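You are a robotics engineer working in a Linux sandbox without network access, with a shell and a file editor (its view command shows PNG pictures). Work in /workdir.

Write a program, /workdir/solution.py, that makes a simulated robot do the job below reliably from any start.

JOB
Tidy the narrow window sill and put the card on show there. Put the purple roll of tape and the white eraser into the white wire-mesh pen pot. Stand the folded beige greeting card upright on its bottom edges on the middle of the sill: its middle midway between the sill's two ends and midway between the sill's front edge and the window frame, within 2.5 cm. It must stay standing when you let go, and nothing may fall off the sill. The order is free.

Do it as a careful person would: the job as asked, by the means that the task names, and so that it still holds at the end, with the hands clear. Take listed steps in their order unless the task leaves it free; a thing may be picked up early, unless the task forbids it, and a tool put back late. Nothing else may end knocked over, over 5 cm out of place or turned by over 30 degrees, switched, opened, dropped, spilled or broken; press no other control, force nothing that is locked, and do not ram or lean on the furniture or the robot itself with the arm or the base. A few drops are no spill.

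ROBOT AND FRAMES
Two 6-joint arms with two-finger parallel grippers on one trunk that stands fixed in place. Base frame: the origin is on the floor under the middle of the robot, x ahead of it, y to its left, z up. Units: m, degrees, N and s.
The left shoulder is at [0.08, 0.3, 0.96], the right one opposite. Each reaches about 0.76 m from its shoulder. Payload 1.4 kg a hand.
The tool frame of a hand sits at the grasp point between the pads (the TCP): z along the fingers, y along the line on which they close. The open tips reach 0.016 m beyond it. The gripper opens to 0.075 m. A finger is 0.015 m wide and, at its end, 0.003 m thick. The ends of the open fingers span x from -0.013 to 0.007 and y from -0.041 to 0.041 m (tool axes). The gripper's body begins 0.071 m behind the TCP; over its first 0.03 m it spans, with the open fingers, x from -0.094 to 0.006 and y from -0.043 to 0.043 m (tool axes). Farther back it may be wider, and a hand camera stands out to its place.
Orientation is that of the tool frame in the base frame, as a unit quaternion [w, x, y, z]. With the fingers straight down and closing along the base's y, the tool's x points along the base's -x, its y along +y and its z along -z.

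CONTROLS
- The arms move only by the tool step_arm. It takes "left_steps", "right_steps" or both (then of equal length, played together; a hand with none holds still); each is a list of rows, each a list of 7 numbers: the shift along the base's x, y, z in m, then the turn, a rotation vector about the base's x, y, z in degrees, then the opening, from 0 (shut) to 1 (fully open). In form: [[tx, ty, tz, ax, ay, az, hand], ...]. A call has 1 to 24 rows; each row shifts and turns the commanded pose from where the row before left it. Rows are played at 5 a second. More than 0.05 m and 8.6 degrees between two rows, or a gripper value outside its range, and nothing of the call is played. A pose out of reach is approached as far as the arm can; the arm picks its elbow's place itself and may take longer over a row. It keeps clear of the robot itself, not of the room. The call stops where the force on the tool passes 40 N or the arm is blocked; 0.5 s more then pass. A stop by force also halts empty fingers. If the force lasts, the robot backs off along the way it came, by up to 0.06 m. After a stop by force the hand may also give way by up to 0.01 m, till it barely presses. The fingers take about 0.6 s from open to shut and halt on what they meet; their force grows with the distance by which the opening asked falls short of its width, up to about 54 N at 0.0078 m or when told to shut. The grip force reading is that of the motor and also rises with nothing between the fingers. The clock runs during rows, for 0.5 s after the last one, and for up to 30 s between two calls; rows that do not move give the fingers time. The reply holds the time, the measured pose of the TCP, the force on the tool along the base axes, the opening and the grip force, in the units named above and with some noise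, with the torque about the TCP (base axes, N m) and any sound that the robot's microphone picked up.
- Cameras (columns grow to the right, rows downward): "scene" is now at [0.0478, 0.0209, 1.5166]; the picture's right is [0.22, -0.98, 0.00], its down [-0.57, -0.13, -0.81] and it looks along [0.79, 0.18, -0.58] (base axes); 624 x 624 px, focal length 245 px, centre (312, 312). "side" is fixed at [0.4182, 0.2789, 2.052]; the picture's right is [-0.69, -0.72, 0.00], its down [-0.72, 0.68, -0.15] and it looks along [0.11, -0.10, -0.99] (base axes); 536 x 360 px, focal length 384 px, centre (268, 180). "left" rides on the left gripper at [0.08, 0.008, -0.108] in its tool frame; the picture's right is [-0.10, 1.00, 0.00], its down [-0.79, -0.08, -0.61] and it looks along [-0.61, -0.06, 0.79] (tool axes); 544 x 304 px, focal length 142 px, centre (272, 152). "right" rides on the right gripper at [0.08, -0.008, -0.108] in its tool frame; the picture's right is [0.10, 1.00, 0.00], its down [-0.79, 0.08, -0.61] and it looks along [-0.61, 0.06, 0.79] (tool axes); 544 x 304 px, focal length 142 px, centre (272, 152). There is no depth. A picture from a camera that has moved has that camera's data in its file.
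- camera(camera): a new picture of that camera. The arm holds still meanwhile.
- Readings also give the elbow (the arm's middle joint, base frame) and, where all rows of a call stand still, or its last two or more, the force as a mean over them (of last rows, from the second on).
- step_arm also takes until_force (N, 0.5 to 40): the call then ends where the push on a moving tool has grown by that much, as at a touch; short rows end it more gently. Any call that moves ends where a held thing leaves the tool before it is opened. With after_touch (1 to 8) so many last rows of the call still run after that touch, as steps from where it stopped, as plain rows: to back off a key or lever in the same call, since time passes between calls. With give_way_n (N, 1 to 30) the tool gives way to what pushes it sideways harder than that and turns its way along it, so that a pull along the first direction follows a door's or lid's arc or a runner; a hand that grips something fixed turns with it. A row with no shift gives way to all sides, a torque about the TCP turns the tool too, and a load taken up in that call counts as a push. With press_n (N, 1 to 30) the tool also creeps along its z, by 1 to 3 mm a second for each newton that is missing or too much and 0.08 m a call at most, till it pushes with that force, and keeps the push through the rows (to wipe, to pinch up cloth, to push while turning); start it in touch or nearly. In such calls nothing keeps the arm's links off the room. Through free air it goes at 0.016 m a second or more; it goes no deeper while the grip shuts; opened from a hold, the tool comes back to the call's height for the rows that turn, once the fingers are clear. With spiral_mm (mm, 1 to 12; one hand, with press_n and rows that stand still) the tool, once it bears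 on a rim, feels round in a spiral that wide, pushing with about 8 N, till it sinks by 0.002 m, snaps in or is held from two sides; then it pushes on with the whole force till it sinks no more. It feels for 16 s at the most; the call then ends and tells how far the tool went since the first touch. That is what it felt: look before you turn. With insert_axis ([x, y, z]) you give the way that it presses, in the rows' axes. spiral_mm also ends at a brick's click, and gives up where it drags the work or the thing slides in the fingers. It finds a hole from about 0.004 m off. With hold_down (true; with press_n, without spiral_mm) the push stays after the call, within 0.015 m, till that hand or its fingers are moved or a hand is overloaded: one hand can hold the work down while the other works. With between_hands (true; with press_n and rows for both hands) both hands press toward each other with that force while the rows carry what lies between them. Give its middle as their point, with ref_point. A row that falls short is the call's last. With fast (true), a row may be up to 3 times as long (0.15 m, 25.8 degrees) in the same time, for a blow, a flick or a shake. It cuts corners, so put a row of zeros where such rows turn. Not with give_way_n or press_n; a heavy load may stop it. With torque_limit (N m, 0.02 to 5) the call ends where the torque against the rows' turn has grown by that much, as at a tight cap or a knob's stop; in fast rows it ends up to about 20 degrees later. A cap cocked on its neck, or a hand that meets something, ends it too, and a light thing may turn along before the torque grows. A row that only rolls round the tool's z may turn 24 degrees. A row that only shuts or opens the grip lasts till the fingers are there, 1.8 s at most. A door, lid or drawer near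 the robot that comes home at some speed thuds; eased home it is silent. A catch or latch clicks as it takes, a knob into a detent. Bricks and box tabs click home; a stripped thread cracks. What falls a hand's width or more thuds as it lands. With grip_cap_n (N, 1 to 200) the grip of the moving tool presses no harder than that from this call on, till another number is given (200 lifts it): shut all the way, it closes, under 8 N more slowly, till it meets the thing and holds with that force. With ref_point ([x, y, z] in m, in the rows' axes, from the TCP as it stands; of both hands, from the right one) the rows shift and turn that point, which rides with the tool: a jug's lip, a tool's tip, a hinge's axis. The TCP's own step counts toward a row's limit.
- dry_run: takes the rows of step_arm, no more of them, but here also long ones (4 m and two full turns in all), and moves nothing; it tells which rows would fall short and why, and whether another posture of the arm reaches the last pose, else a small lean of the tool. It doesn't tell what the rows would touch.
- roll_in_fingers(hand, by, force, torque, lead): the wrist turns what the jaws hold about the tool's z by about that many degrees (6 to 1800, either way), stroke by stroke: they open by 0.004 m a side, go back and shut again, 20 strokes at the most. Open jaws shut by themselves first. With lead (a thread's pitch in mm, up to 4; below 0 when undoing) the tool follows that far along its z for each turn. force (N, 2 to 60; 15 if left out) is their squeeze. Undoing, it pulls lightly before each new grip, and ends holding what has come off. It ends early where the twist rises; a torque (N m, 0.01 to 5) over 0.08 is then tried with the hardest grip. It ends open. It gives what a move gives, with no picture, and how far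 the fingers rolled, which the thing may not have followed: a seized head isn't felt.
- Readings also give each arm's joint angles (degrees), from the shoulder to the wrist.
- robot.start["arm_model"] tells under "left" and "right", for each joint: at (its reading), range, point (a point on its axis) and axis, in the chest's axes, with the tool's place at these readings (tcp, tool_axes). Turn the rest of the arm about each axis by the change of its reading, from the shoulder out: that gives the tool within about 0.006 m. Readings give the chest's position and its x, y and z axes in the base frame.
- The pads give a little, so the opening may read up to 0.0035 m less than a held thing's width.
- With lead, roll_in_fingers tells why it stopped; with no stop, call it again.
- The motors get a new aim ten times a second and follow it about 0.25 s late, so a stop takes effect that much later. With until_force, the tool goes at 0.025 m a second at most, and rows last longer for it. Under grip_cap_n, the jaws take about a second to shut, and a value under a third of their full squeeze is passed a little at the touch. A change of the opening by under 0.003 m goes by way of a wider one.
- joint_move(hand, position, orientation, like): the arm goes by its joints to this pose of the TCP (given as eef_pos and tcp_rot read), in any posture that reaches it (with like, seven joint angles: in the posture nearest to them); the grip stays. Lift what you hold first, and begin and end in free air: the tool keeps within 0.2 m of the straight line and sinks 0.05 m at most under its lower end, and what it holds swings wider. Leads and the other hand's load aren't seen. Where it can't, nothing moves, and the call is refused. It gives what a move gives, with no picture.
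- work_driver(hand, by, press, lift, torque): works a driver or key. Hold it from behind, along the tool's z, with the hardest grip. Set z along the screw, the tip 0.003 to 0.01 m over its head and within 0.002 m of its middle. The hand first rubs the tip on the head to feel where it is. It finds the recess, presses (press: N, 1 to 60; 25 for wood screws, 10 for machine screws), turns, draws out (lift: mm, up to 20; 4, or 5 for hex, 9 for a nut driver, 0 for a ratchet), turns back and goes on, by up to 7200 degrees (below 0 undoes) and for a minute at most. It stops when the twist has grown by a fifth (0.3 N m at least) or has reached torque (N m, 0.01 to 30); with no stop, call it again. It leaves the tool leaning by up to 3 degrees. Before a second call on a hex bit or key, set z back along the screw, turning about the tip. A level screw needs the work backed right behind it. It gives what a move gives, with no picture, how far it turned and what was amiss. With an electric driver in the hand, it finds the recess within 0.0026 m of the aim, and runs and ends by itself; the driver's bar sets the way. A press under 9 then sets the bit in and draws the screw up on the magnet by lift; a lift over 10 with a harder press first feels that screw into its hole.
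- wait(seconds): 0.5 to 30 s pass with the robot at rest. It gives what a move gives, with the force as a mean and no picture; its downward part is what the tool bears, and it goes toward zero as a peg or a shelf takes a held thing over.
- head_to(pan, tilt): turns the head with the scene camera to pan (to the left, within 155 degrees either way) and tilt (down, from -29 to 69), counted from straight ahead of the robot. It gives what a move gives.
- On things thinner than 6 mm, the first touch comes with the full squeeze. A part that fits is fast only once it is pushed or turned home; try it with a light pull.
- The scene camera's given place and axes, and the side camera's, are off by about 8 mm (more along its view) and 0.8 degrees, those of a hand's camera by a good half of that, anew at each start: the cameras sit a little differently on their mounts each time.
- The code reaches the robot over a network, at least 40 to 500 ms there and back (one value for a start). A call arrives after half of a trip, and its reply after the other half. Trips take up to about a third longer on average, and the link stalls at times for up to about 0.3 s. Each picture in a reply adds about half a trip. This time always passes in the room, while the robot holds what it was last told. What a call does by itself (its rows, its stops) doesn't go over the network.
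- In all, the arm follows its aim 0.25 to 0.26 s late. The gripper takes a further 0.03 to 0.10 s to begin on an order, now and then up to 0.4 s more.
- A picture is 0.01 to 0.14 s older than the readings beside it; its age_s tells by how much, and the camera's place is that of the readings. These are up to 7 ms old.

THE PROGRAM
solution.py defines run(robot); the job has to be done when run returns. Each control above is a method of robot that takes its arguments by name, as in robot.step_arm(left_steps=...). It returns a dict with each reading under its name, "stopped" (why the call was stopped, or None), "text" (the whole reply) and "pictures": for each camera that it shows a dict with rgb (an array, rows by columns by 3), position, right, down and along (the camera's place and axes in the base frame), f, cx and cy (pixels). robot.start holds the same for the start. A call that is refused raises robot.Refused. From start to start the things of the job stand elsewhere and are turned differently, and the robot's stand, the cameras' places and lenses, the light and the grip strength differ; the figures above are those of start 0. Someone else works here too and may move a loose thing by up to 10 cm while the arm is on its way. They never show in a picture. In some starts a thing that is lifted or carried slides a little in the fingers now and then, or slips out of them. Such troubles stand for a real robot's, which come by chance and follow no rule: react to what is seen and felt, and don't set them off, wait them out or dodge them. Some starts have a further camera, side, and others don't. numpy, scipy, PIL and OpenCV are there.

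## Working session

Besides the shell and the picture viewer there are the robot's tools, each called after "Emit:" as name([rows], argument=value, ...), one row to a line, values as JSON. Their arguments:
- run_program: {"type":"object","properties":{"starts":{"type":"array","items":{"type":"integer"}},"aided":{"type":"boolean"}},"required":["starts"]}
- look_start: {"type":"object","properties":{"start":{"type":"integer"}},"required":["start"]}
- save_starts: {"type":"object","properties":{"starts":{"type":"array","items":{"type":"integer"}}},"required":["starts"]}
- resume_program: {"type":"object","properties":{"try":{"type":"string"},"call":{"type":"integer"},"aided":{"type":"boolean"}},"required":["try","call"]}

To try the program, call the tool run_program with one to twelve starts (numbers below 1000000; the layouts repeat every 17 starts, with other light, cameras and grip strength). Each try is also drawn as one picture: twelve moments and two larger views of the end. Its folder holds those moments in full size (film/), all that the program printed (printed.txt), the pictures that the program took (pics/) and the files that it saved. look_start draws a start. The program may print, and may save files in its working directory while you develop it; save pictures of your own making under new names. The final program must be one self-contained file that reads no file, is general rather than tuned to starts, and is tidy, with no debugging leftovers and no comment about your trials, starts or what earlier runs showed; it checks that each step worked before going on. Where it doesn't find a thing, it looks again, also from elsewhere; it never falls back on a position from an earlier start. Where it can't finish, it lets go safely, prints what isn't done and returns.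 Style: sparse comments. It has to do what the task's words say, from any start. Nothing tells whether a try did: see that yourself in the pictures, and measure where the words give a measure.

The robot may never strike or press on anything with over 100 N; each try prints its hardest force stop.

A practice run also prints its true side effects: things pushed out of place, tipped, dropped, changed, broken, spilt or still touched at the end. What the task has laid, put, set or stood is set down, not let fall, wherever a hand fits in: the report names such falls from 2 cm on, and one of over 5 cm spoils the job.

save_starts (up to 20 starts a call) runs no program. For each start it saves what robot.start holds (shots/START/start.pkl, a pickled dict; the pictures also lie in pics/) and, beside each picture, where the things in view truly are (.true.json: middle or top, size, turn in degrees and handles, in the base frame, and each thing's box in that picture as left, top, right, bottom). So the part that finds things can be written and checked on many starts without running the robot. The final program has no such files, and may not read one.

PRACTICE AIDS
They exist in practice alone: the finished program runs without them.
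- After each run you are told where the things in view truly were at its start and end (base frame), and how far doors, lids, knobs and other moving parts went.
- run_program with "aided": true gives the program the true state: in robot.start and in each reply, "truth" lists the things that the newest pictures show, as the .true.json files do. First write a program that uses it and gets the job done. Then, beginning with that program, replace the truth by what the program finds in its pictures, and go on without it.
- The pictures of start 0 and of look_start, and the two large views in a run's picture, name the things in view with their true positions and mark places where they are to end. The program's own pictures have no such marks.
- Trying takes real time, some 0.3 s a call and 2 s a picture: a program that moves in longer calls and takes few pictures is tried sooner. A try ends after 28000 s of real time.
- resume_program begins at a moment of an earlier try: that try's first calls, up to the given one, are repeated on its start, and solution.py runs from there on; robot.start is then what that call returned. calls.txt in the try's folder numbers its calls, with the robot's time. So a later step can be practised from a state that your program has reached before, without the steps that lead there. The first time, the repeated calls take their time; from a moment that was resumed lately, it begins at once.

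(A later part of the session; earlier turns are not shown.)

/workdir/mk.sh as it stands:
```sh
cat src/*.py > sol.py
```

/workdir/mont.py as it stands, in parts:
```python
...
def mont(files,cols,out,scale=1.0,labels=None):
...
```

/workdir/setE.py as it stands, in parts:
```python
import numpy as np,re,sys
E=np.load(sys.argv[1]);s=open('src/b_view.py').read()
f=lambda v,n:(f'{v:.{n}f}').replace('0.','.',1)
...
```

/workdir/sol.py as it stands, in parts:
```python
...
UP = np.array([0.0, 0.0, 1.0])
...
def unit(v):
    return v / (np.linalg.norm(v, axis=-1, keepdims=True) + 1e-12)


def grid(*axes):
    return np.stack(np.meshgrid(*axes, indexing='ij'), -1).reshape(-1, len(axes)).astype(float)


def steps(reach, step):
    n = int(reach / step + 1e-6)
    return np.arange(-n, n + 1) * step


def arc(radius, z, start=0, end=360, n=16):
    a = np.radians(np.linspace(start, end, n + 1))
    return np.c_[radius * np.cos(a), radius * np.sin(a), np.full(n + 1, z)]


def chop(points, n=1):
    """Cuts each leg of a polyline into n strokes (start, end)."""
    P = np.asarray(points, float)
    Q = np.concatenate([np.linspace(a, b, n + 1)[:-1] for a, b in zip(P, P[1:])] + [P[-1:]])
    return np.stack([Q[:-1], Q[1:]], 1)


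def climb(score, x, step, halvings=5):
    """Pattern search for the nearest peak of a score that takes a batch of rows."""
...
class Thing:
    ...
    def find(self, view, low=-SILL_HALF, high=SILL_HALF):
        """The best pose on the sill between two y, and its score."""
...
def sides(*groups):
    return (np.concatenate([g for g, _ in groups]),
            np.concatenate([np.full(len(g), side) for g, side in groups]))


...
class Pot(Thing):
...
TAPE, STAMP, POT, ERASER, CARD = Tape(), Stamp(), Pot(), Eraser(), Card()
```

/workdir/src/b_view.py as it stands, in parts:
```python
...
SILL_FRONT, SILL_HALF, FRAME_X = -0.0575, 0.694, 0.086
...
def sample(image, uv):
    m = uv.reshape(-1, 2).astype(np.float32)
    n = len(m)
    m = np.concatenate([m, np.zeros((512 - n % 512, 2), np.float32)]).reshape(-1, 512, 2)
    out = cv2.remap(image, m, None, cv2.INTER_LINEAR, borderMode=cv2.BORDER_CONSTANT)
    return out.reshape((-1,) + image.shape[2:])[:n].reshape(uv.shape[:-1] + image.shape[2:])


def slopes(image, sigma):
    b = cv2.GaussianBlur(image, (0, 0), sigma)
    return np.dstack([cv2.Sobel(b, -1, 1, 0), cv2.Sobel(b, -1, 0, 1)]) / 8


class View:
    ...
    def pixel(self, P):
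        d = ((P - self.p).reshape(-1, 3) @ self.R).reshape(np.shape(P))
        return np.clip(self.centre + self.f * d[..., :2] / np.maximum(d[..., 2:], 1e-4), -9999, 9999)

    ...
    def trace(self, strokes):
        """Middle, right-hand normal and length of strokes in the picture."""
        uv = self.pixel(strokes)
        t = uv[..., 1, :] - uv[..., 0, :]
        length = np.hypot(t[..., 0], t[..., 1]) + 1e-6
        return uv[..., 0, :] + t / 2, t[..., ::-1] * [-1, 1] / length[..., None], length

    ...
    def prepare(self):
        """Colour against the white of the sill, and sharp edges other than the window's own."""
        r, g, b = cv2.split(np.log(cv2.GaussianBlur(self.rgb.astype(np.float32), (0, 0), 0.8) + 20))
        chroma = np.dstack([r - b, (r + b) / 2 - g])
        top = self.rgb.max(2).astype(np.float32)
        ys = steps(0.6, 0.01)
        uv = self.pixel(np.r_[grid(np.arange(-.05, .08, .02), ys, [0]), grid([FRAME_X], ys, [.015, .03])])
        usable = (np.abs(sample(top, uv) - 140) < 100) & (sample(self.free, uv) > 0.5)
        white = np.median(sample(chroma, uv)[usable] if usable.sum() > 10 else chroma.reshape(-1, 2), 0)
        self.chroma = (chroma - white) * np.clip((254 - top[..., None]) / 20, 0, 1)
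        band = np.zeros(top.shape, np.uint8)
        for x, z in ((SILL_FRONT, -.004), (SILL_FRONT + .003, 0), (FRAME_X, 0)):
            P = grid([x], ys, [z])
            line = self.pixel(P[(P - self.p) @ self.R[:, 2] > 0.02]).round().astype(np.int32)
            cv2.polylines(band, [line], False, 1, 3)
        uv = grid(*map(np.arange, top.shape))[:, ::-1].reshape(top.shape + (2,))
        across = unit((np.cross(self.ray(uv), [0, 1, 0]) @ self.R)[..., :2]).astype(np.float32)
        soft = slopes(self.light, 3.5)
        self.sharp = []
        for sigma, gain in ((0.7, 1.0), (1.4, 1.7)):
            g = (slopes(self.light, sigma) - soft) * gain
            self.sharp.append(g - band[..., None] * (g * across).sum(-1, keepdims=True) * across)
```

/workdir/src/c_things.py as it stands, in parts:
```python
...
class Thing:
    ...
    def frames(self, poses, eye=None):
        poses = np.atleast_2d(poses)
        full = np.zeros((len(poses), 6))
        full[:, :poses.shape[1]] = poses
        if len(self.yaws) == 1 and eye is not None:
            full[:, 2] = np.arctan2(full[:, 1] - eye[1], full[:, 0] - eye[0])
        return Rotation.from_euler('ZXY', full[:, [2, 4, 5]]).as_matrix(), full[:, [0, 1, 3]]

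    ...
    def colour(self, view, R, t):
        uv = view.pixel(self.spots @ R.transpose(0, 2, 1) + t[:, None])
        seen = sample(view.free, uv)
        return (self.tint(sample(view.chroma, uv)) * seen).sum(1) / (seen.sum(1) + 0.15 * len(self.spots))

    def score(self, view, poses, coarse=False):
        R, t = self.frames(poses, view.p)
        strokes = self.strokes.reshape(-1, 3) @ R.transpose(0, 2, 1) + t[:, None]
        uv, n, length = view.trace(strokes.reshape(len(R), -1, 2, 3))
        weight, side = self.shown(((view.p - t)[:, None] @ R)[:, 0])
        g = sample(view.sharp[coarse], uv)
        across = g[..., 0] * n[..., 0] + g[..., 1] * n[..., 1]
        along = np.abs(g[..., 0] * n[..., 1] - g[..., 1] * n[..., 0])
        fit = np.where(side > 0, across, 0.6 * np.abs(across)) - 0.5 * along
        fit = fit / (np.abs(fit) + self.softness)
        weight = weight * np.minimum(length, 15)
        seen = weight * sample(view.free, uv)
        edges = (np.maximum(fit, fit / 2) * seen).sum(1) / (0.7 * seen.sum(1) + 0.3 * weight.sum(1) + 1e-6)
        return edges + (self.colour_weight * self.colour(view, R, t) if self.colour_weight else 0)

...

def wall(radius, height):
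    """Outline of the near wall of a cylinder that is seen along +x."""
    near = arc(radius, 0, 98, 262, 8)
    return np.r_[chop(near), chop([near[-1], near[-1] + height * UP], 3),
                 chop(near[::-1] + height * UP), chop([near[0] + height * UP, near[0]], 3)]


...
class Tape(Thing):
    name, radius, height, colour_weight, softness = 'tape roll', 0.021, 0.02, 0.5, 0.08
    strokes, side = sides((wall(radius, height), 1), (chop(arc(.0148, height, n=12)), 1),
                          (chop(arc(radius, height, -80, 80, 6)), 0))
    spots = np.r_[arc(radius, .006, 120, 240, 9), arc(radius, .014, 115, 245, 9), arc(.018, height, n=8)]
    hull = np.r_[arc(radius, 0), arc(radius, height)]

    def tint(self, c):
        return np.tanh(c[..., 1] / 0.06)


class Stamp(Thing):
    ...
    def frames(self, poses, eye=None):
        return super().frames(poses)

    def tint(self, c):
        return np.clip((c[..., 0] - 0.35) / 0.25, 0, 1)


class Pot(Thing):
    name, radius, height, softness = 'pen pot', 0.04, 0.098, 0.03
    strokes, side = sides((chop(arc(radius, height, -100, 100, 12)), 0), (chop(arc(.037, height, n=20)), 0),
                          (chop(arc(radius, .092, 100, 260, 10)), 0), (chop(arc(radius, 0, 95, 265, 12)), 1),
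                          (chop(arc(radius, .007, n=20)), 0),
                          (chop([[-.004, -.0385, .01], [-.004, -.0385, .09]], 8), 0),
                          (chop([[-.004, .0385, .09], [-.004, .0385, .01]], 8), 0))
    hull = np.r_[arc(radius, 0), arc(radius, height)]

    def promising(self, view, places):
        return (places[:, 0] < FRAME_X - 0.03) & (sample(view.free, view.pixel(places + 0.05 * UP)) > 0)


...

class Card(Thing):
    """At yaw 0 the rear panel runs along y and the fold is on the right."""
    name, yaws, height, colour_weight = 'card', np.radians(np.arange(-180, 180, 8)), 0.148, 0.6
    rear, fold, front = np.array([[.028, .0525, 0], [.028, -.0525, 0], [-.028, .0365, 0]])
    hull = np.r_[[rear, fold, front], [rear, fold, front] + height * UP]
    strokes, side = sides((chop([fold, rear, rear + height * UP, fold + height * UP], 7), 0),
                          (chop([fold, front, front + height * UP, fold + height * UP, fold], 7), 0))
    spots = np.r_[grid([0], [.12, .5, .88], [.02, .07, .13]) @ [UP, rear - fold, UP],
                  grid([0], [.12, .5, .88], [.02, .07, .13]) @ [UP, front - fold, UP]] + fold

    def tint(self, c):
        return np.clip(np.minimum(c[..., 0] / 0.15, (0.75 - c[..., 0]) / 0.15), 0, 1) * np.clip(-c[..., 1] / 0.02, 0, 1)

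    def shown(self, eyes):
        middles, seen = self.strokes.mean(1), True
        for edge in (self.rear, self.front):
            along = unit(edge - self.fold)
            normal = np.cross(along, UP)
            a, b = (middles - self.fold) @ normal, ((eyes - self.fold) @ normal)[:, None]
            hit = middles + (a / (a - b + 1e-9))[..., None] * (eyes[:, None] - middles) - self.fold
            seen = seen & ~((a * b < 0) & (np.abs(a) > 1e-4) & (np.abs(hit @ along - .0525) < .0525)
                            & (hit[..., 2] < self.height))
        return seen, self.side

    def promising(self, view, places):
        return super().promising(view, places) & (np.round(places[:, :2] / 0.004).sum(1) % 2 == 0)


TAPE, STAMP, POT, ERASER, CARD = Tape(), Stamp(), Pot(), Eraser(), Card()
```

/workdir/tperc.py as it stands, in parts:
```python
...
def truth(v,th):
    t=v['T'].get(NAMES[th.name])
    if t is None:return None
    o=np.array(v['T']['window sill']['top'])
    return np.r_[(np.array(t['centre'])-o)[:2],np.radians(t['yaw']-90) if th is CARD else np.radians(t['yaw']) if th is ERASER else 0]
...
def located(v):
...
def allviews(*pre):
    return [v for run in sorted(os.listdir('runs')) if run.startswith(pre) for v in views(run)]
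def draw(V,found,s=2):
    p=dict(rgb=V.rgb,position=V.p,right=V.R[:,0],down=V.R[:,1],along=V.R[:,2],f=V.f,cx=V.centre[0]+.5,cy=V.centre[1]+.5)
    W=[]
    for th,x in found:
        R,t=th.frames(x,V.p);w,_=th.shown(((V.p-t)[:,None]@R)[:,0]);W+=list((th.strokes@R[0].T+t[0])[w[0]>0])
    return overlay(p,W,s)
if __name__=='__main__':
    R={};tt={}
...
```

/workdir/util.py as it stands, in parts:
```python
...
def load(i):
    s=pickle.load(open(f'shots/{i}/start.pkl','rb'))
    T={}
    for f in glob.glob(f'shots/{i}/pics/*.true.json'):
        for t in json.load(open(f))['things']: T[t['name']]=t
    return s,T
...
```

View /workdir/v/a.png

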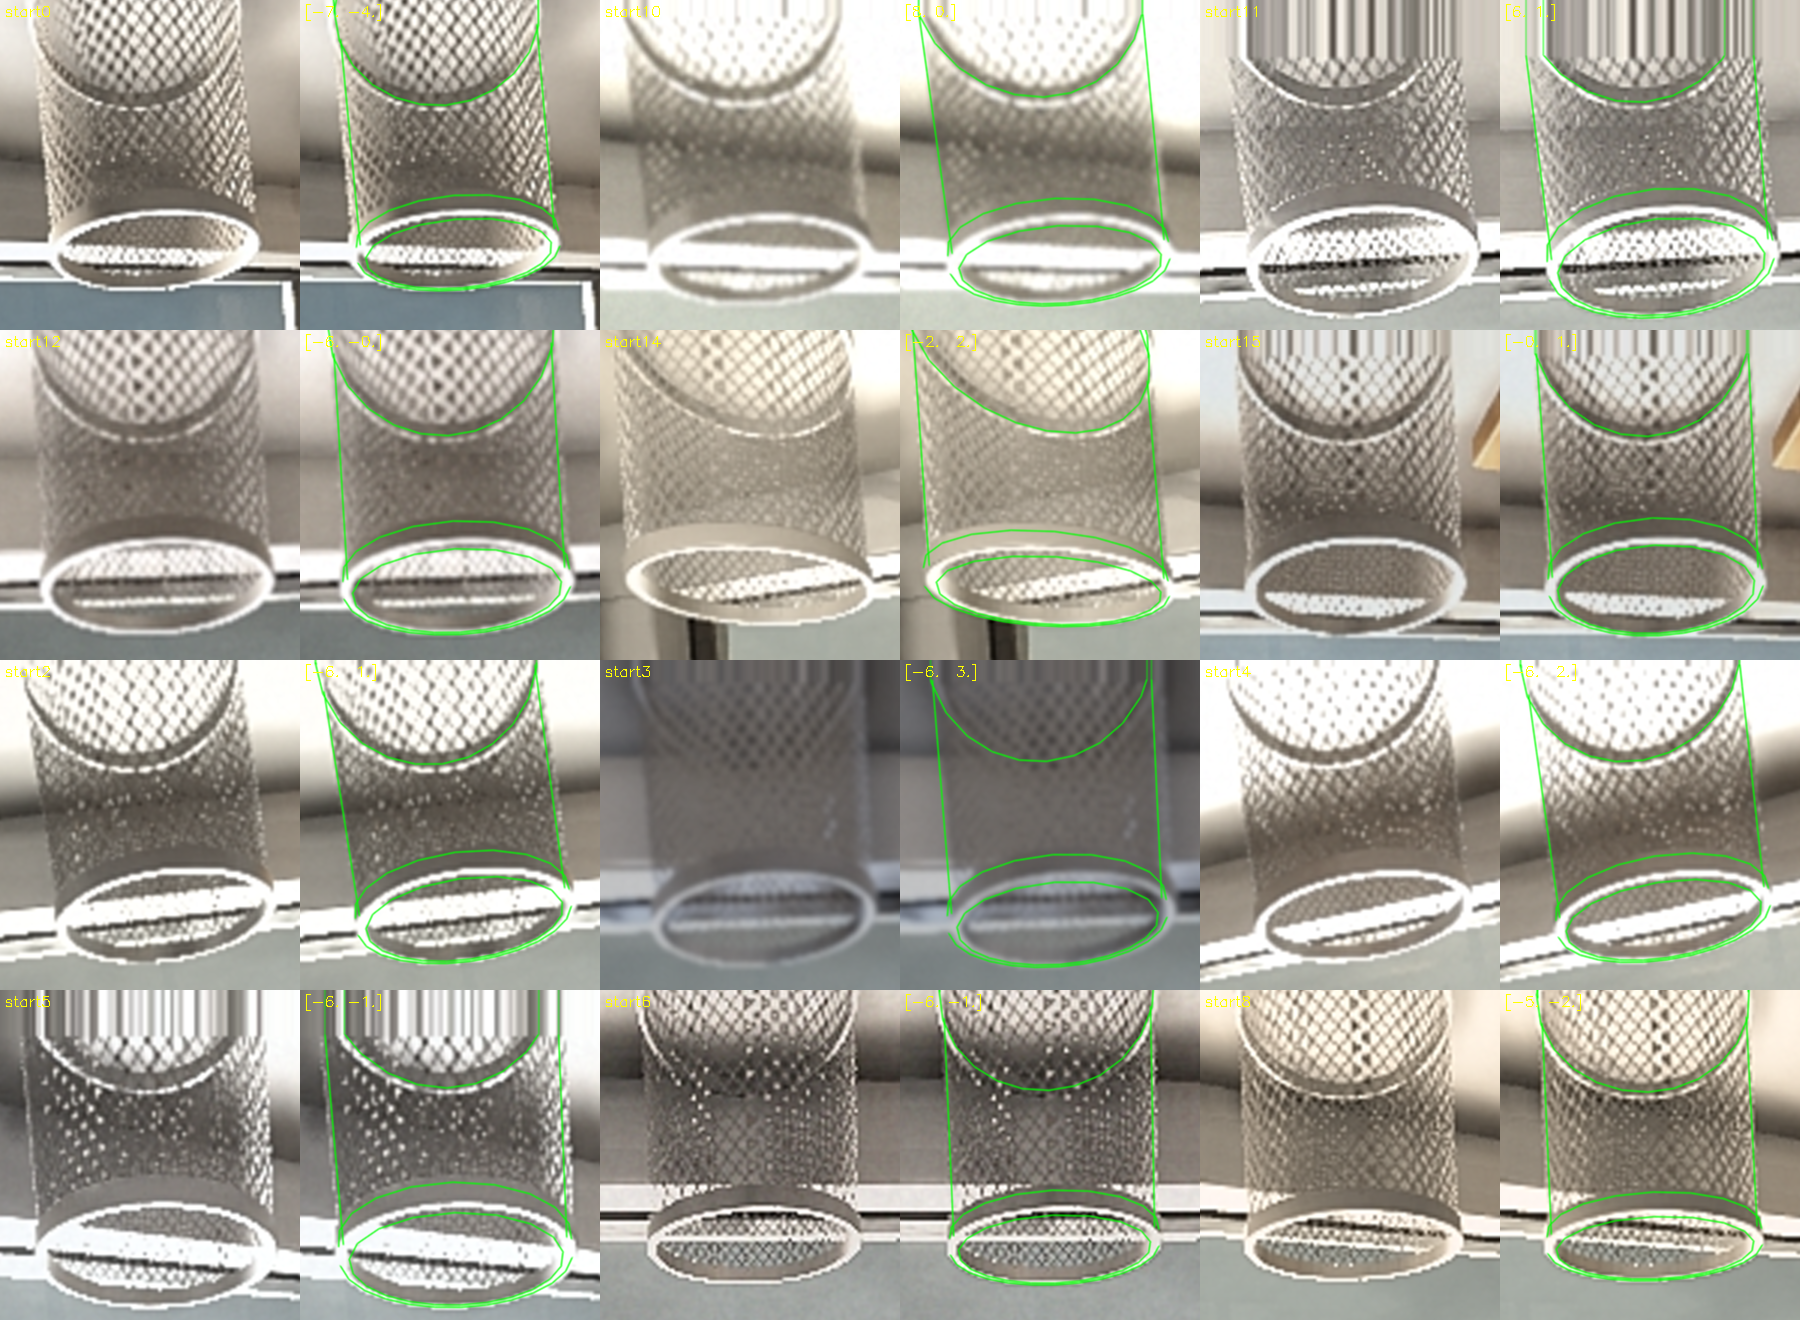

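```bash
cd /workdir && cat > cache.py <<'EOF'
from tperc import *
VS=[]
for v in allviews('004'):
    V=located(v);V.prepare();V.tag=v['tag'];V.run=v['run'][9:];V.cam=v['cam'];V.g={th.name:truth(v,th) for th in(STAMP,CARD,TAPE,POT,ERASER)}
    V.slope=V.light=None;VS.append(V)
pickle.dump(VS,open('/tmp/VS.pkl','wb'))
EOF
python3 cache.py; ls -la /tmp/VS.pkl; cat > tp.py <<'EOF'
from tperc import *
VS=pickle.load(open('/tmp/VS.pkl','rb'))
def test(th,tags,name='',**kw):
    out=[]
    for tag in tags:
        E=[];S=[];N=[]
        for V in VS:
            g=V.g[th.name]
            if V.tag!=tag or g is None: continue
            x,s=th.find(V,g[1]-.13,g[1]+.13) if tag!='scene' else th.find(V)
            E.append((x-g)[:2]*1000);S.append(s)
            N.append(max(th.find(V,g[1]-.3,g[1]-.09)[1],0))
        E=np.array(E);ok=np.linalg.norm(E,axis=1)<15
        print(name,tag,'bad',(~ok).sum(),'mean',E[ok].mean(0).round(1),'sd',E[ok].std(0).round(1),'score',np.sort(S)[[0,1,2,6]].round(2),'false',np.sort(N)[[-1,-2]].round(2))
if __name__=='__main__':
  for ro,ri,band in((.0405,.036,1),(.041,.0355,1),(.0405,.036,0),(.0405,.036,2)):
    P=Pot();h=.098
    G=[(chop(arc(ro,h,360,0,n=24)),1),(chop(arc(ri,h,n=24)),1),(chop(arc(.04,0,95,265,12)),1),(chop([[-.004,-.039,.01],[-.004,-.039,.09]],8),0),(chop([[-.004,.039,.09],[-.004,.039,.01]],8),0)]
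    if band==1:G+=[(chop(arc(.04,.0065,265,95,12)),1),(chop(arc(.037,.007,-85,85,12)),1)]
    if band==2:G+=[(chop(arc(.04,.0065,265,95,12)),1),(chop(arc(.038,.0055,85,-85,12)),0),(chop(arc(.04,.091,100,260,10)),0)]
    P.strokes,P.side=sides(*G)
    test(P,('scene','survey','pot'),str((ro,ri,band)))
EOF
python3 tp.py
```

```text
-rw-r--r-- 1 agent agent 467926848 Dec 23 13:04 /tmp/VS.pkl
(0.0405, 0.036, 1) scene bad 0 mean [ 0.2 -0.2] sd [1.6 1. ] score [0.26 0.33 0.33 0.4 ] false [0.13 0.11]
(0.0405, 0.036, 1) survey bad 1 mean [0.7 0.7] sd [1.3 1.4] score [0.13 0.22 0.27 0.34] false [0.13 0.13]
(0.0405, 0.036, 1) pot bad 0 mean [-2.  -0.1] sd [1.1 1.6] score [0.25 0.29 0.31 0.35] false [0.16 0.14]
(0.041, 0.0355, 1) scene bad 0 mean [ 0.4 -0.1] sd [1.5 1.1] score [0.27 0.35 0.35 0.42] false [0.13 0.12]
(0.041, 0.0355, 1) survey bad 1 mean [0.6 0.8] sd [1.  1.5] score [0.13 0.22 0.3  0.36] false [0.14 0.14]
(0.041, 0.0355, 1) pot bad 0 mean [-1.3 -0. ] sd [1.1 1.5] score [0.25 0.31 0.32 0.35] false [0.15 0.15]
(0.0405, 0.036, 0) scene bad 0 mean [-0.  -0.6] sd [1.6 1.1] score [0.27 0.4  0.41 0.45] false [0.15 0.14]
(0.0405, 0.036, 0) survey bad 1 mean [-0.5  0.3] sd [1.2 1.5] score [0.15 0.21 0.34 0.39] false [0.18 0.15]
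(0.0405, 0.036, 0) pot bad 0 mean [-2.1  0.2] sd [1.1 1.6] score [0.38 0.4  0.4  0.47] false [0.19 0.17]
(0.0405, 0.036, 2) scene bad 0 mean [ 0.1 -0.3] sd [1.5 0.9] score [0.3  0.32 0.36 0.43] false [0.13 0.13]
(0.0405, 0.036, 2) survey bad 1 mean [-0.2  0.4] sd [1. 1.] score [0.14 0.25 0.32 0.39] false [0.15 0.15]
(0.0405, 0.036, 2) pot bad 0 mean [-2.   0.3] sd [0.8 1.3] score [0.32 0.36 0.37 0.42] false [0.19 0.18]
```

```bash
cd /workdir && python3 - <<'EOF'
s=open('src/c_things.py').read()
a=s.index("    strokes, side = sides((chop(arc(radius, height, -100");b=s.index("    hull = np.r_[arc(radius, 0), arc(radius, height)]",a)
s=s[:a]+"""    strokes, side = sides((chop(arc(.041, height, 360, 0, 24)), 1), (chop(arc(.0355, height, n=24)), 1),
                          (chop(arc(radius, 0, 95, 265, 12)), 1), (chop(arc(radius, .0065, 265, 95, 12)), 1),
                          (chop(arc(.038, .0055, 85, -85, 12)), 0), (chop(arc(radius, .091, 100, 260, 10)), 0),
                          (chop([[-.004, -.039, .01], [-.004, -.039, .09]], 8), 0),
                          (chop([[-.004, .039, .09], [-.004, .039, .01]], 8), 0))
"""+s[b:]
open('src/c_things.py','w').write(s)
EOF
sh mk.sh; cat > vc.py <<'EOF'
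from tperc import *
VS=pickle.load(open('/tmp/VS.pkl','rb'))
ims=[];lab=[]
for V in VS:
    if V.tag in('card','scene') and V.run in('0','3','10','14','2','8','5'):
        g=V.g['card'];s=2 if V.tag=='card' else 4
        c=(V.pixel(np.r_[g[:2],.07])*s).astype(int)
        cr=lambda i:cv2.getRectSubPix(i,(240,320),tuple(map(float,c)))
        up=lambda a:cv2.resize(cv2.cvtColor(np.clip(a*255,0,255).astype(np.uint8),8),None,fx=s,fy=s)
        if lab and lab[-1]==V.run+V.tag: continue
        ims+=[cr(draw(V,[],s)),cr(up(CARD.tint(V.chroma))),cr(up(V.chroma[...,0]*1.5+.3)),cr(up(np.linalg.norm(V.sharp[0],axis=2)*8))];lab+=[V.run+V.tag]*4
mont(ims,8,'v/a.png',.9,lab)
EOF
python3 vc.py
```

```text
(no output)
```

View /workdir/v/a.png

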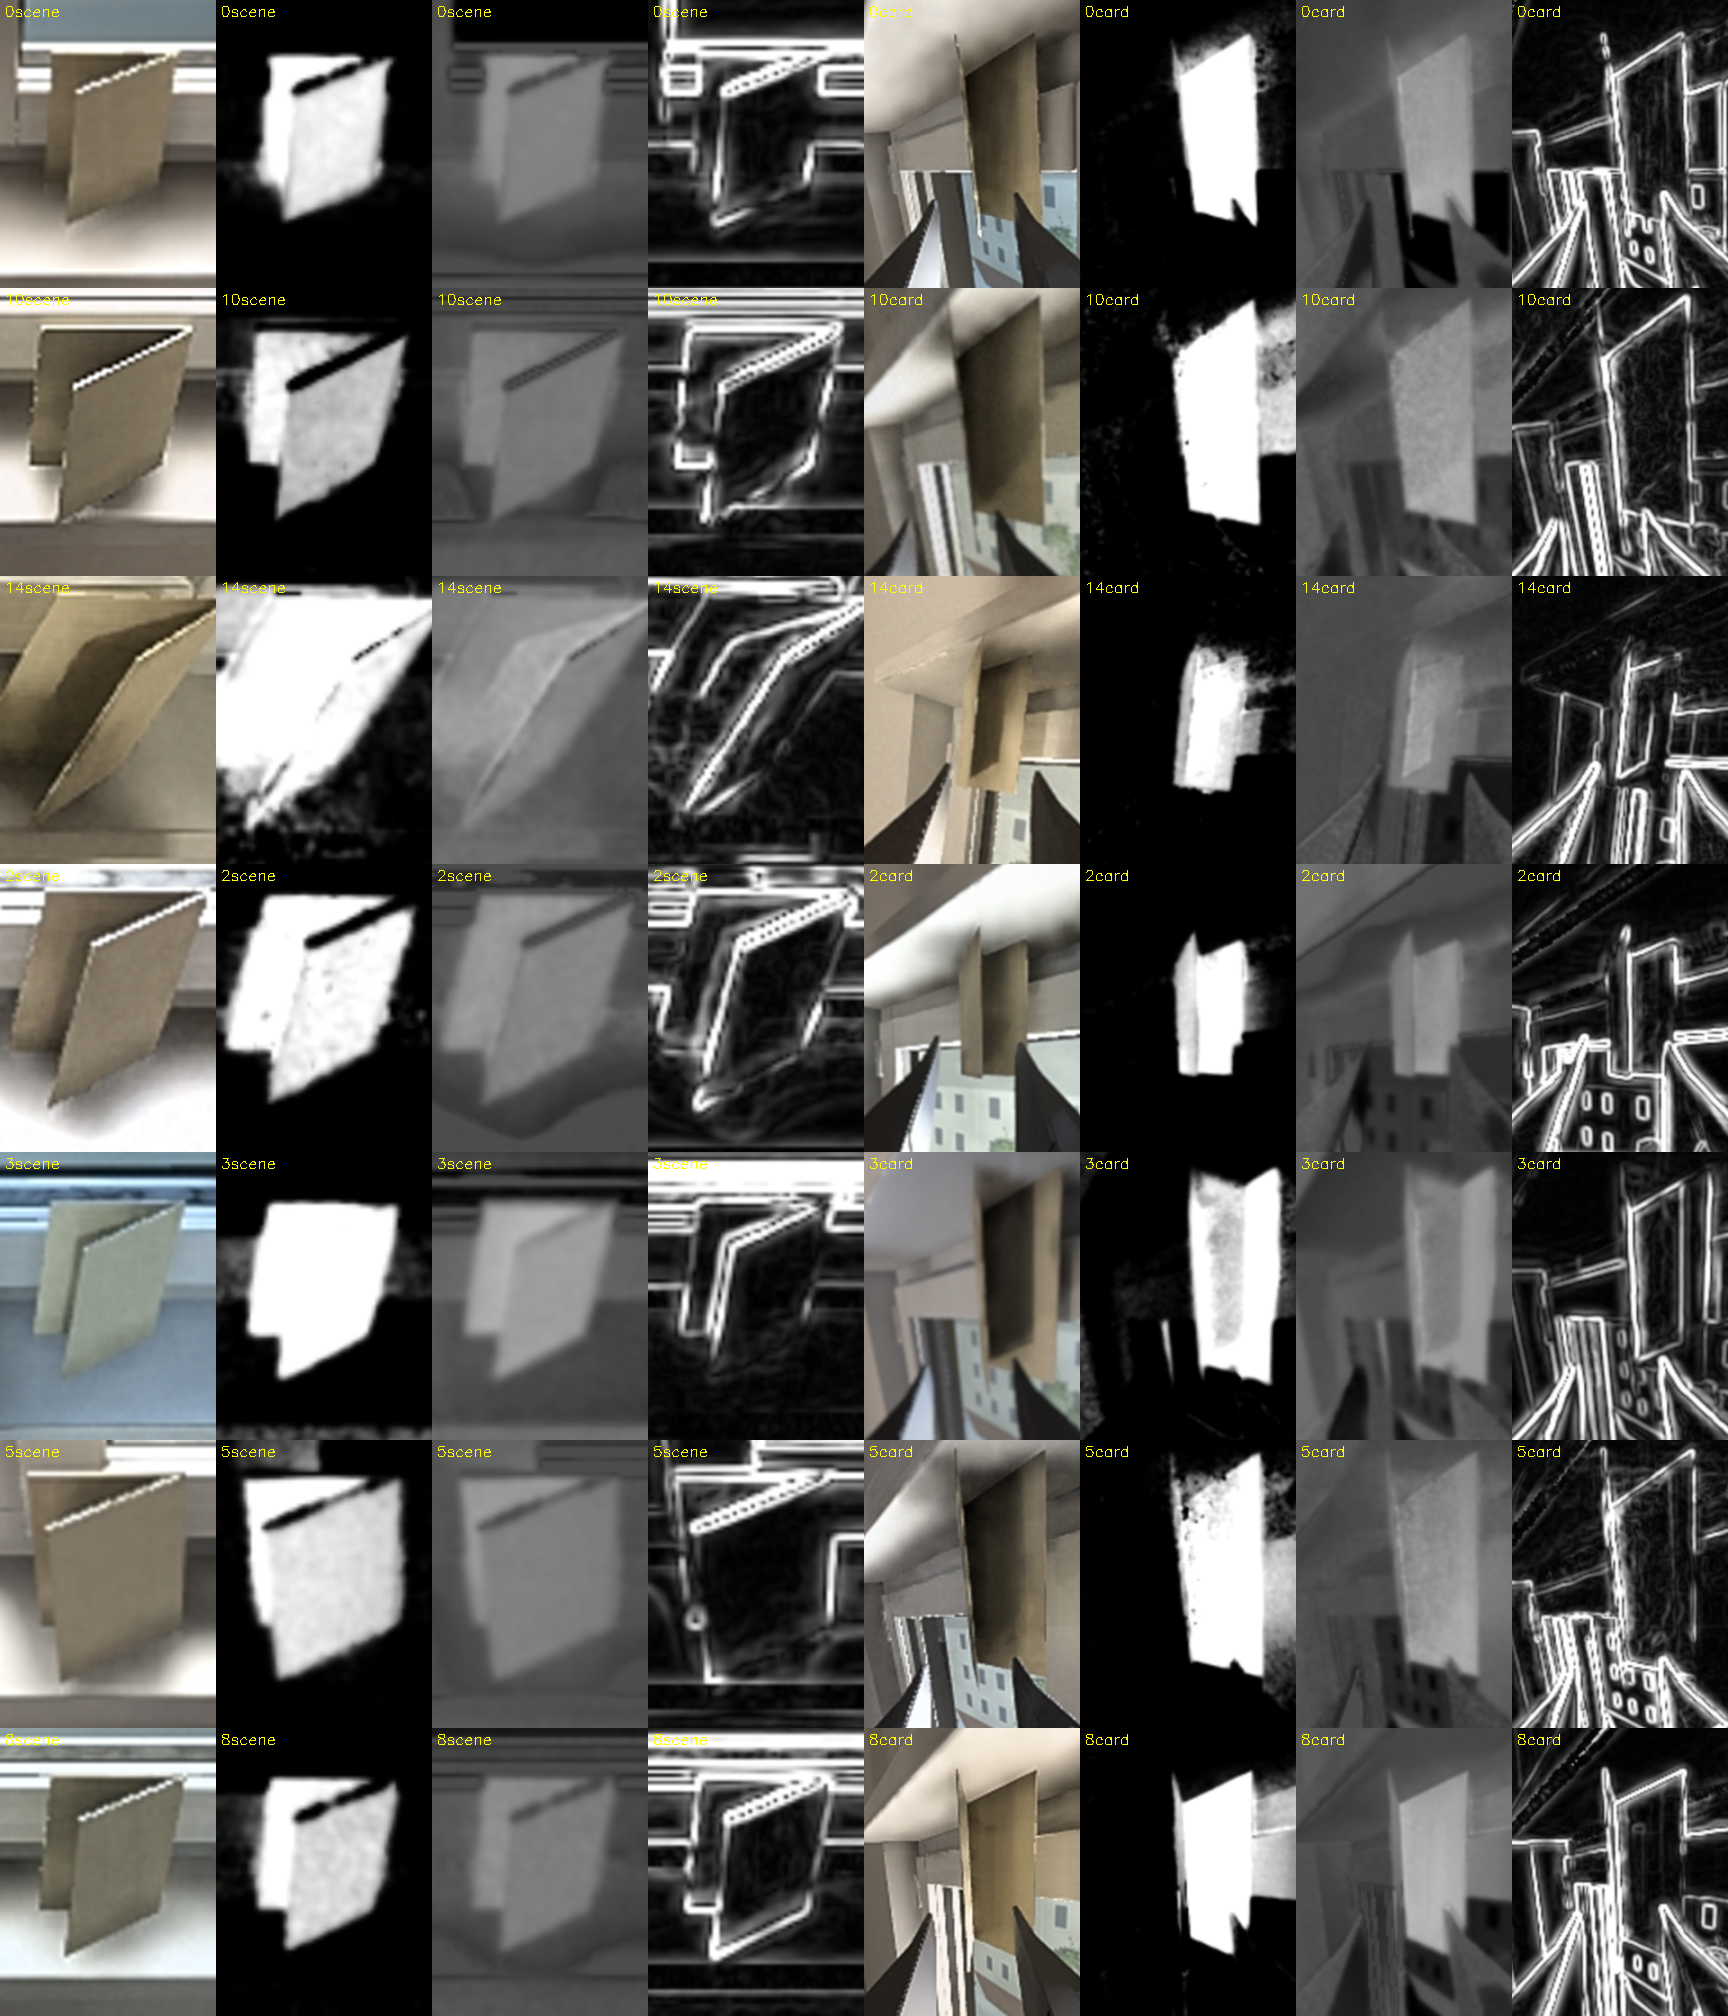

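```bash
cd /workdir && python3 - <<'EOF'
s=open('src/c_things.py').read()
a=s.index("    def score(self, view, poses, coarse=False):");b=s.index("def wall(")
s=s[:a]+'''    def fit(self, view, uv, n, side, coarse):
        across, along = split(sample(view.sharp[coarse], uv), n)
        return squash(np.where(side > 0, across, 0.6 * np.abs(across)) - 0.5 * along, self.softness)

    def score(self, view, poses, coarse=False):
        R, t = self.frames(poses, view.p)
        strokes = self.strokes.reshape(-1, 3) @ R.transpose(0, 2, 1) + t[:, None]
        uv, n, length = view.trace(strokes.reshape(len(R), -1, 2, 3))
        weight, side = self.shown(((view.p - t)[:, None] @ R)[:, 0])
        weight = weight * np.minimum(length, 15)
        seen = weight * sample(view.free, uv)
        edges = (self.fit(view, uv, n, side, coarse) * seen).sum(1) / (0.7 * seen.sum(1) + 0.3 * weight.sum(1) + 1e-6)
        return edges + (self.colour_weight * self.colour(view, R, t) if self.colour_weight else 0)

    def promising(self, view, places):
        R, t = self.frames(places, view.p)
        match = self.colour(view, R, t)
        return match > max(0.15, 0.5 * match.max())

    def find(self, view, near=None, reach=0.13):
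        """The best pose on the sill, anywhere or near a known one, and its score."""
        places = grid(np.arange(SILL_FRONT + 0.004, FRAME_X - 0.008, 0.004), steps(SILL_HALF - 0.04, 0.004), [0])
        yaws = self.yaws
        if near is not None:
            places = places[np.linalg.norm(places[:, :2] - near[:2], axis=1) < reach]
            yaws = self.yaws_near(near[2])
        places = places[self.promising(view, places)] if len(places) else places
        if not len(places):
            return None, 0.0
        poses = (places[:, None] + np.outer(yaws, [0, 0, 1])).reshape(-1, 3)
        scores = np.concatenate([self.score(view, poses[i:i + 3000], True) for i in range(0, len(poses), 3000)])
        found = []
        for _ in range(6):
            pose = poses[scores.argmax()]
            scores[np.linalg.norm((poses - pose) * [1, 1, 0.03], axis=1) < 0.012] = -9
            step = [.002, .002, .06 * (len(yaws) > 1)]
            pose = climb(lambda X: self.score(view, X, True), pose, step, 2)[0]
            found.append(climb(lambda X: self.score(view, X), pose, np.array(step) / 2, 3))
        return max(found, key=lambda f: f[1])

    def yaws_near(self, yaw):
        return self.yaws


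def split(g, n):
    return g[..., 0] * n[..., 0] + g[..., 1] * n[..., 1], np.abs(g[..., 0] * n[..., 1] - g[..., 1] * n[..., 0])


def squash(fit, softness):
    return np.maximum(fit, fit / 2) / (np.abs(fit) + softness)


'''+s[b:]
a=s.index("class Card(");b=s.index("TAPE, STAMP, POT")
s=s[:a]+'''class Card(Thing):
    """At yaw 0 the rear panel runs along y and the fold is on the right."""
    name, yaws, height, colour_weight = 'card', np.radians(np.arange(-180, 180, 8)), 0.148, 0.3
    rear, fold, front = np.array([[.028, .0525, 0], [.028, -.0525, 0], [-.028, .0365, 0]])
    hull = np.r_[[rear, fold, front], [rear, fold, front] + height * UP]
    strokes, panel = sides((chop([fold, rear, rear + height * UP, fold + height * UP, fold], 7), 0),
                           (chop([fold, front, front + height * UP, fold + height * UP, fold], 7), 1))
    spots = np.r_[grid([0], [.12, .5, .88], [.02, .07, .13]) @ [UP, rear - fold, UP],
                  grid([0], [.12, .5, .88], [.02, .07, .13]) @ [UP, front - fold, UP]] + fold

    def tint(self, c):
        return np.clip(np.minimum(c[..., 0] / 0.15, (0.75 - c[..., 0]) / 0.15), 0, 1) * np.clip(-c[..., 1] / 0.02, 0, 1)

    def shown(self, eyes):
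        middles, seen, facing = self.strokes.mean(1), True, []
        for edge in (self.rear, self.front):
            along = unit(edge - self.fold)
            normal = np.cross(along, UP)
            a, b = (middles - self.fold) @ normal, ((eyes - self.fold) @ normal)[:, None]
            hit = middles + (a / (a - b + 1e-9))[..., None] * (eyes[:, None] - middles) - self.fold
            seen = seen & ~((a * b < 0) & (np.abs(a) > 1e-4) & (np.abs(hit @ along - .0525) < .0525)
                            & (hit[..., 2] < self.height))
            facing.append(np.sign(b))
        return seen, np.where(self.panel, facing[1], facing[0])

    def fit(self, view, uv, n, side, coarse):
        across, along = split(sample(view.warmth[coarse], uv), n)
        return squash(-side * across - 0.5 * along, 0.02) + 0.6 * super().fit(view, uv, n, 0, coarse)

    def promising(self, view, places):
        return super().promising(view, places) & (np.round(places[:, :2] / 0.004).sum(1) % 2 == 1)

    def yaws_near(self, yaw):
        return yaw + np.radians(steps(32, 8))


'''+s[b:]
open('src/c_things.py','w').write(s)
s=open('src/b_view.py').read()
s=s.replace("""        band = np.zeros(top.shape, np.uint8)
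""","""        self.warmth = [slopes(self.chroma[..., 0], 0.5), slopes(self.chroma[..., 0], 1.8) * 1.7]
        band = np.zeros(top.shape, np.uint8)
""")
open('src/b_view.py','w').write(s)
EOF
sh mk.sh; python3 cache.py; cat > tp.py <<'EOF'
from tperc import *
VS=pickle.load(open('/tmp/VS.pkl','rb'))
def test(th,tags,name='',**kw):
    out=[]
    for tag in tags:
        E=[];S=[];N=[];runs=[];t0=time.time()
        for V in VS:
            g=V.g[th.name]
            if V.tag!=tag or g is None: continue
            x,s=th.find(V,g) if tag!='scene' else th.find(V)
            if x is None:x=g+1
            e=(x-g)*[1000,1000,57.3];e[2]=(e[2]+90)%180-90 if th is ERASER else (e[2]+180)%360-180
            E.append(e);S.append(s);runs.append(V.run)
            N.append(max(th.find(V,g-[0,.25,0])[1],0))
        E=np.array(E);ok=np.linalg.norm(E[:,:2],axis=1)<15
        print(name,tag,'bad',[(r,e.round().tolist()) for r,e,o in zip(runs,E,ok) if not o],'mean',E[ok].mean(0).round(1),'sd',E[ok].std(0).round(1),'score',np.sort(S)[[0,1,2,6]].round(2),'false',np.sort(N)[[-1,-2]].round(2),round(time.time()-t0))
if __name__=='__main__':
    test(CARD,('scene','survey','card'))
    test(TAPE,('scene','survey','tape'))
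    test(ERASER,('scene','survey','eraser'))
EOF
python3 tp.py
```

```text
 scene bad [] mean [-3.4  0.2 -0.3] sd [1.8 1.6 0.8] score [0.78 0.95 0.97 1.01] false [0.44 0.  ] 4
 survey bad [('10', [31.0, 9.0, -32.0]), ('11', [33.0, 4.0, -32.0]), ('12', [23.0, -25.0, -1.0]), ('14', [100.0, -64.0, 32.0]), ('15', [29.0, 14.0, -28.0]), ('2', [29.0, 11.0, -32.0]), ('4', [29.0, 14.0, -32.0]), ('5', [16.0, -15.0, 1.0]), ('6', [31.0, 12.0, -30.0]), ('8', [32.0, 6.0, -32.0])] mean [-0.4  1.3  1.3] sd [2.4 1.  1.3] score [0.38 0.86 0.88 0.97] false [0.81 0.76] 2
 card bad [('0', [33.0, 9.0, -31.0]), ('10', [33.0, 1.0, -30.0]), ('11', [34.0, 7.0, -32.0]), ('12', [36.0, 3.0, -30.0]), ('14', [56.0, -48.0, 6.0]), ('14', [21.0, -16.0, 4.0]), ('15', [16.0, -14.0, -3.0]), ('2', [78.0, -36.0, -48.0]), ('3', [37.0, -24.0, -1.0]), ('6', [32.0, 7.0, -32.0]), ('8', [33.0, 2.0, -31.0])] mean [ 4.  -2.7 -1.9] sd [4.3 4.  2. ] score [0.84 0.88 0.88 0.91] false [0.9  0.84] 3
 scene bad [] mean [-0.4 -0.1  0. ] sd [1.5 1.  0. ] score [0.58 0.64 0.68 0.76] false [0. 0.] 1
 survey bad [] mean [-1.2  0.5  0. ] sd [1.6 0.8 0. ] score [0.5  0.54 0.58 0.75] false [0. 0.] 0
 tape bad [] mean [-1.2  1.5  0. ] sd [2.2 2.2 0. ] score [0.47 0.56 0.73 0.79] false [0. 0.] 0
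 scene bad [('10', [22.0, 271.0, 32.0]), ('11', [22.0, 321.0, 74.0]), ('12', [14.0, 302.0, 28.0]), ('15', [47.0, 317.0, 3.0]), ('2', [-29.0, 368.0, -73.0]), ('4', [-9.0, 288.0, 85.0]), ('6', [18.0, 298.0, 85.0]), ('8', [-7.0, 433.0, -24.0])] mean [-1.  -0.4 -4. ] sd [0.9 1.1 2.3] score [0.45 0.57 0.58 0.61] false [0.47 0.45] 26
 survey bad [('15', [104.0, -85.0, 44.0]), ('2', [39.0, -125.0, -24.0]), ('6', [90.0, -84.0, -21.0])] mean [-0.1  0.5  0.6] sd [1.3 0.9 1.8] score [0.38 0.45 0.46 0.53] false [0.56 0.46] 10
 eraser bad [('15', [114.0, -69.0, 84.0])] mean [-0.7 -0.6  0.3] sd [0.9 1.6 0.9] score [0.41 0.45 0.47 0.57] false [0.52 0.48] 9
```

```bash
cd /workdir && cat > t1.py <<'EOF'
from tp import *
for V in VS:
    if V.tag in('scene','card') and V.run in('0','3','8'):
        g=V.g['card'];R,t=CARD.frames(g);uv,n,l=V.trace(CARD.strokes@R[0].T+t[0]);w,side=CARD.shown(((V.p-t)[:,None]@R)[:,0])
        a,_=split(sample(V.warmth[0],uv),n)
        print(V.tag,V.run,((-side[0]*a*w[0]).reshape(8,7).mean(1)*100).round(1))
EOF
python3 t1.py
```

```text
scene 0 [ 0.5  3.9  2.2  3.1  3.1 -0.6  0.3  3.1]
card 0 [ 3.4  4.   6.2  5.4 -1.3  4.1 -4.  -5.4]
scene 3 [1.6 5.4 9.7 4.7 5.3 0.8 0.2 4.7]
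card 3 [ 0.4 -0.2 -0.1  0.1 -0.1 -0.2  0.5 -0.1]
scene 8 [1.1 2.7 3.4 3.1 3.5 0.2 0.5 3.1]
card 8 [ 6.1  1.4  6.5  7.8  1.9 -0.1  2.1 -7.8]
```

```bash
cd /workdir && python3 - <<'EOF'
s=open('src/c_things.py').read()
a=s.index("    def shown(self, eyes):\n        middles");b=s.index("    def fit(self, view, uv, n, side, coarse):\n        across, along = split(sample(view.warmth")
s=s[:a]+'''    def meets(self, eyes, rays, before=np.inf):
        """Whether rays from the eyes meet a panel."""
        met = False
        for edge in (self.rear, self.front):
            along = unit(edge - self.fold)
            normal = np.cross(along, UP)
            t = (self.fold - eyes) @ normal / (rays @ normal + 1e-9)
            hit = eyes + t[..., None] * rays - self.fold
            met = met | ((t < before) & (np.abs(hit @ along - .0525) < .0525) & (np.abs(hit[..., 2] - .074) < .074))
        return met

    def shown(self, eyes):
        eyes = eyes[:, None]
        rays = self.strokes.mean(1) - eyes
        aside = unit(np.cross(rays, self.strokes[:, 1] - self.strokes[:, 0])) * 0.003
        return ~self.meets(eyes, rays, 0.999), 1.0 * self.meets(eyes, rays - aside) - self.meets(eyes, rays + aside)

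'''+s[b:]
s=s.replace('''    strokes, panel = sides((chop([fold, rear, rear + height * UP, fold + height * UP, fold], 7), 0),
                           (chop([fold, front, front + height * UP, fold + height * UP, fold], 7), 1))
''','''    strokes = np.r_[chop([fold, rear, rear + height * UP, fold + height * UP], 7),
                    chop([fold, front, front + height * UP, fold + height * UP, fold], 7)]
''')
s=s.replace('''        return squash(-side * across - 0.5 * along, 0.02) + 0.6 * super().fit(view, uv, n, 0, coarse)
''','''        edge = super().fit(view, uv, n, 0, coarse)
        return np.where(side == 0, 0.4 + edge, squash(-side * across - 0.5 * along, 0.02) + 0.6 * edge)
''')
s=s.replace("steps(32, 8)","steps(16, 8)")
open('src/c_things.py','w').write(s)
EOF
sh mk.sh; cat > t1.py <<'EOF'
from tp import *
for V in VS:
    if V.tag in('scene','card') and V.run in('0','3','8'):
        g=V.g['card'];R,t=CARD.frames(g);uv,n,l=V.trace(CARD.strokes@R[0].T+t[0]);w,side=CARD.shown(((V.p-t)[:,None]@R)[:,0])
        a,_=split(sample(V.warmth[0],uv),n)
        print(V.tag,V.run,((-side[0]*a*w[0]).reshape(7,7).mean(1)*100).round(1))
test(CARD,('scene','survey','card'))
EOF
python3 t1.py
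```

```text
scene 0 [0.3 3.9 2.2 3.1 0.6 0.3 3.1]
card 0 [ 3.4  4.   6.2 -0.3  3.  -1.6  0. ]
scene 3 [1.6 5.4 9.7 5.3 1.7 0.8 4.7]
card 3 [ 0.4 -0.2 -0.1 -0.  -0.1  0.2  0. ]
scene 8 [1.1 2.7 3.4 3.5 0.8 0.3 3.1]
card 8 [6.1 1.4 6.5 1.4 0.1 1.8 0. ]
 scene bad [] mean [-2.   0.5 -0.4] sd [2.3 1.5 0.9] score [0.96 1.03 1.07 1.09] false [0.4 0. ] 7
 survey bad [('14', [92.0, -31.0, 25.0]), ('2', [52.0, -91.0, -6.0]), ('5', [12.0, -12.0, 3.0])] mean [ 1.7 -0.6  0.3] sd [1.8 3.  1.8] score [0.4  0.94 0.95 1.11] false [0.89 0.85] 4
 card bad [('14', [27.0, -20.0, 9.0]), ('14', [112.0, -136.0, 6.0]), ('3', [19.0, -6.0, 3.0]), ('4', [52.0, -30.0, 16.0])] mean [ 1.8 -1.6  0.1] sd [2.8 5.  1.3] score [0.99 1.02 1.04 1.07] false [1.   0.91] 5
```

```bash
cd /workdir && cat > vc.py <<'EOF'
from tp import *
ims=[];lab=[]
for V in VS:
    if V.tag=='card' and V.run in('14','3','4','12') or V.tag=='survey' and V.run in('2','5'):
        g=V.g['card'];x,sc=CARD.find(V,g);s=3
        c=(V.pixel(np.r_[g[:2],.07])*s).astype(int)
        cr=lambda i:cv2.getRectSubPix(i,(230,420),tuple(map(float,c)))
        up=lambda a:cv2.resize(cv2.cvtColor(np.clip(a*255,0,255).astype(np.uint8),8),None,fx=s,fy=s)
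        ims+=[cr(draw(V,[(CARD,g)],s)),cr(draw(V,[(CARD,x)],s)),cr(up(V.chroma[...,0]*2+.3)),cr(up(V.free))];lab+=[V.run+V.tag+' %.2f'%CARD.score(V,g)[0],'%.2f'%sc,'','']
mont(ims,8,'v/a.png',.9,lab)
EOF
python3 vc.py
```

```text
(no output)
```

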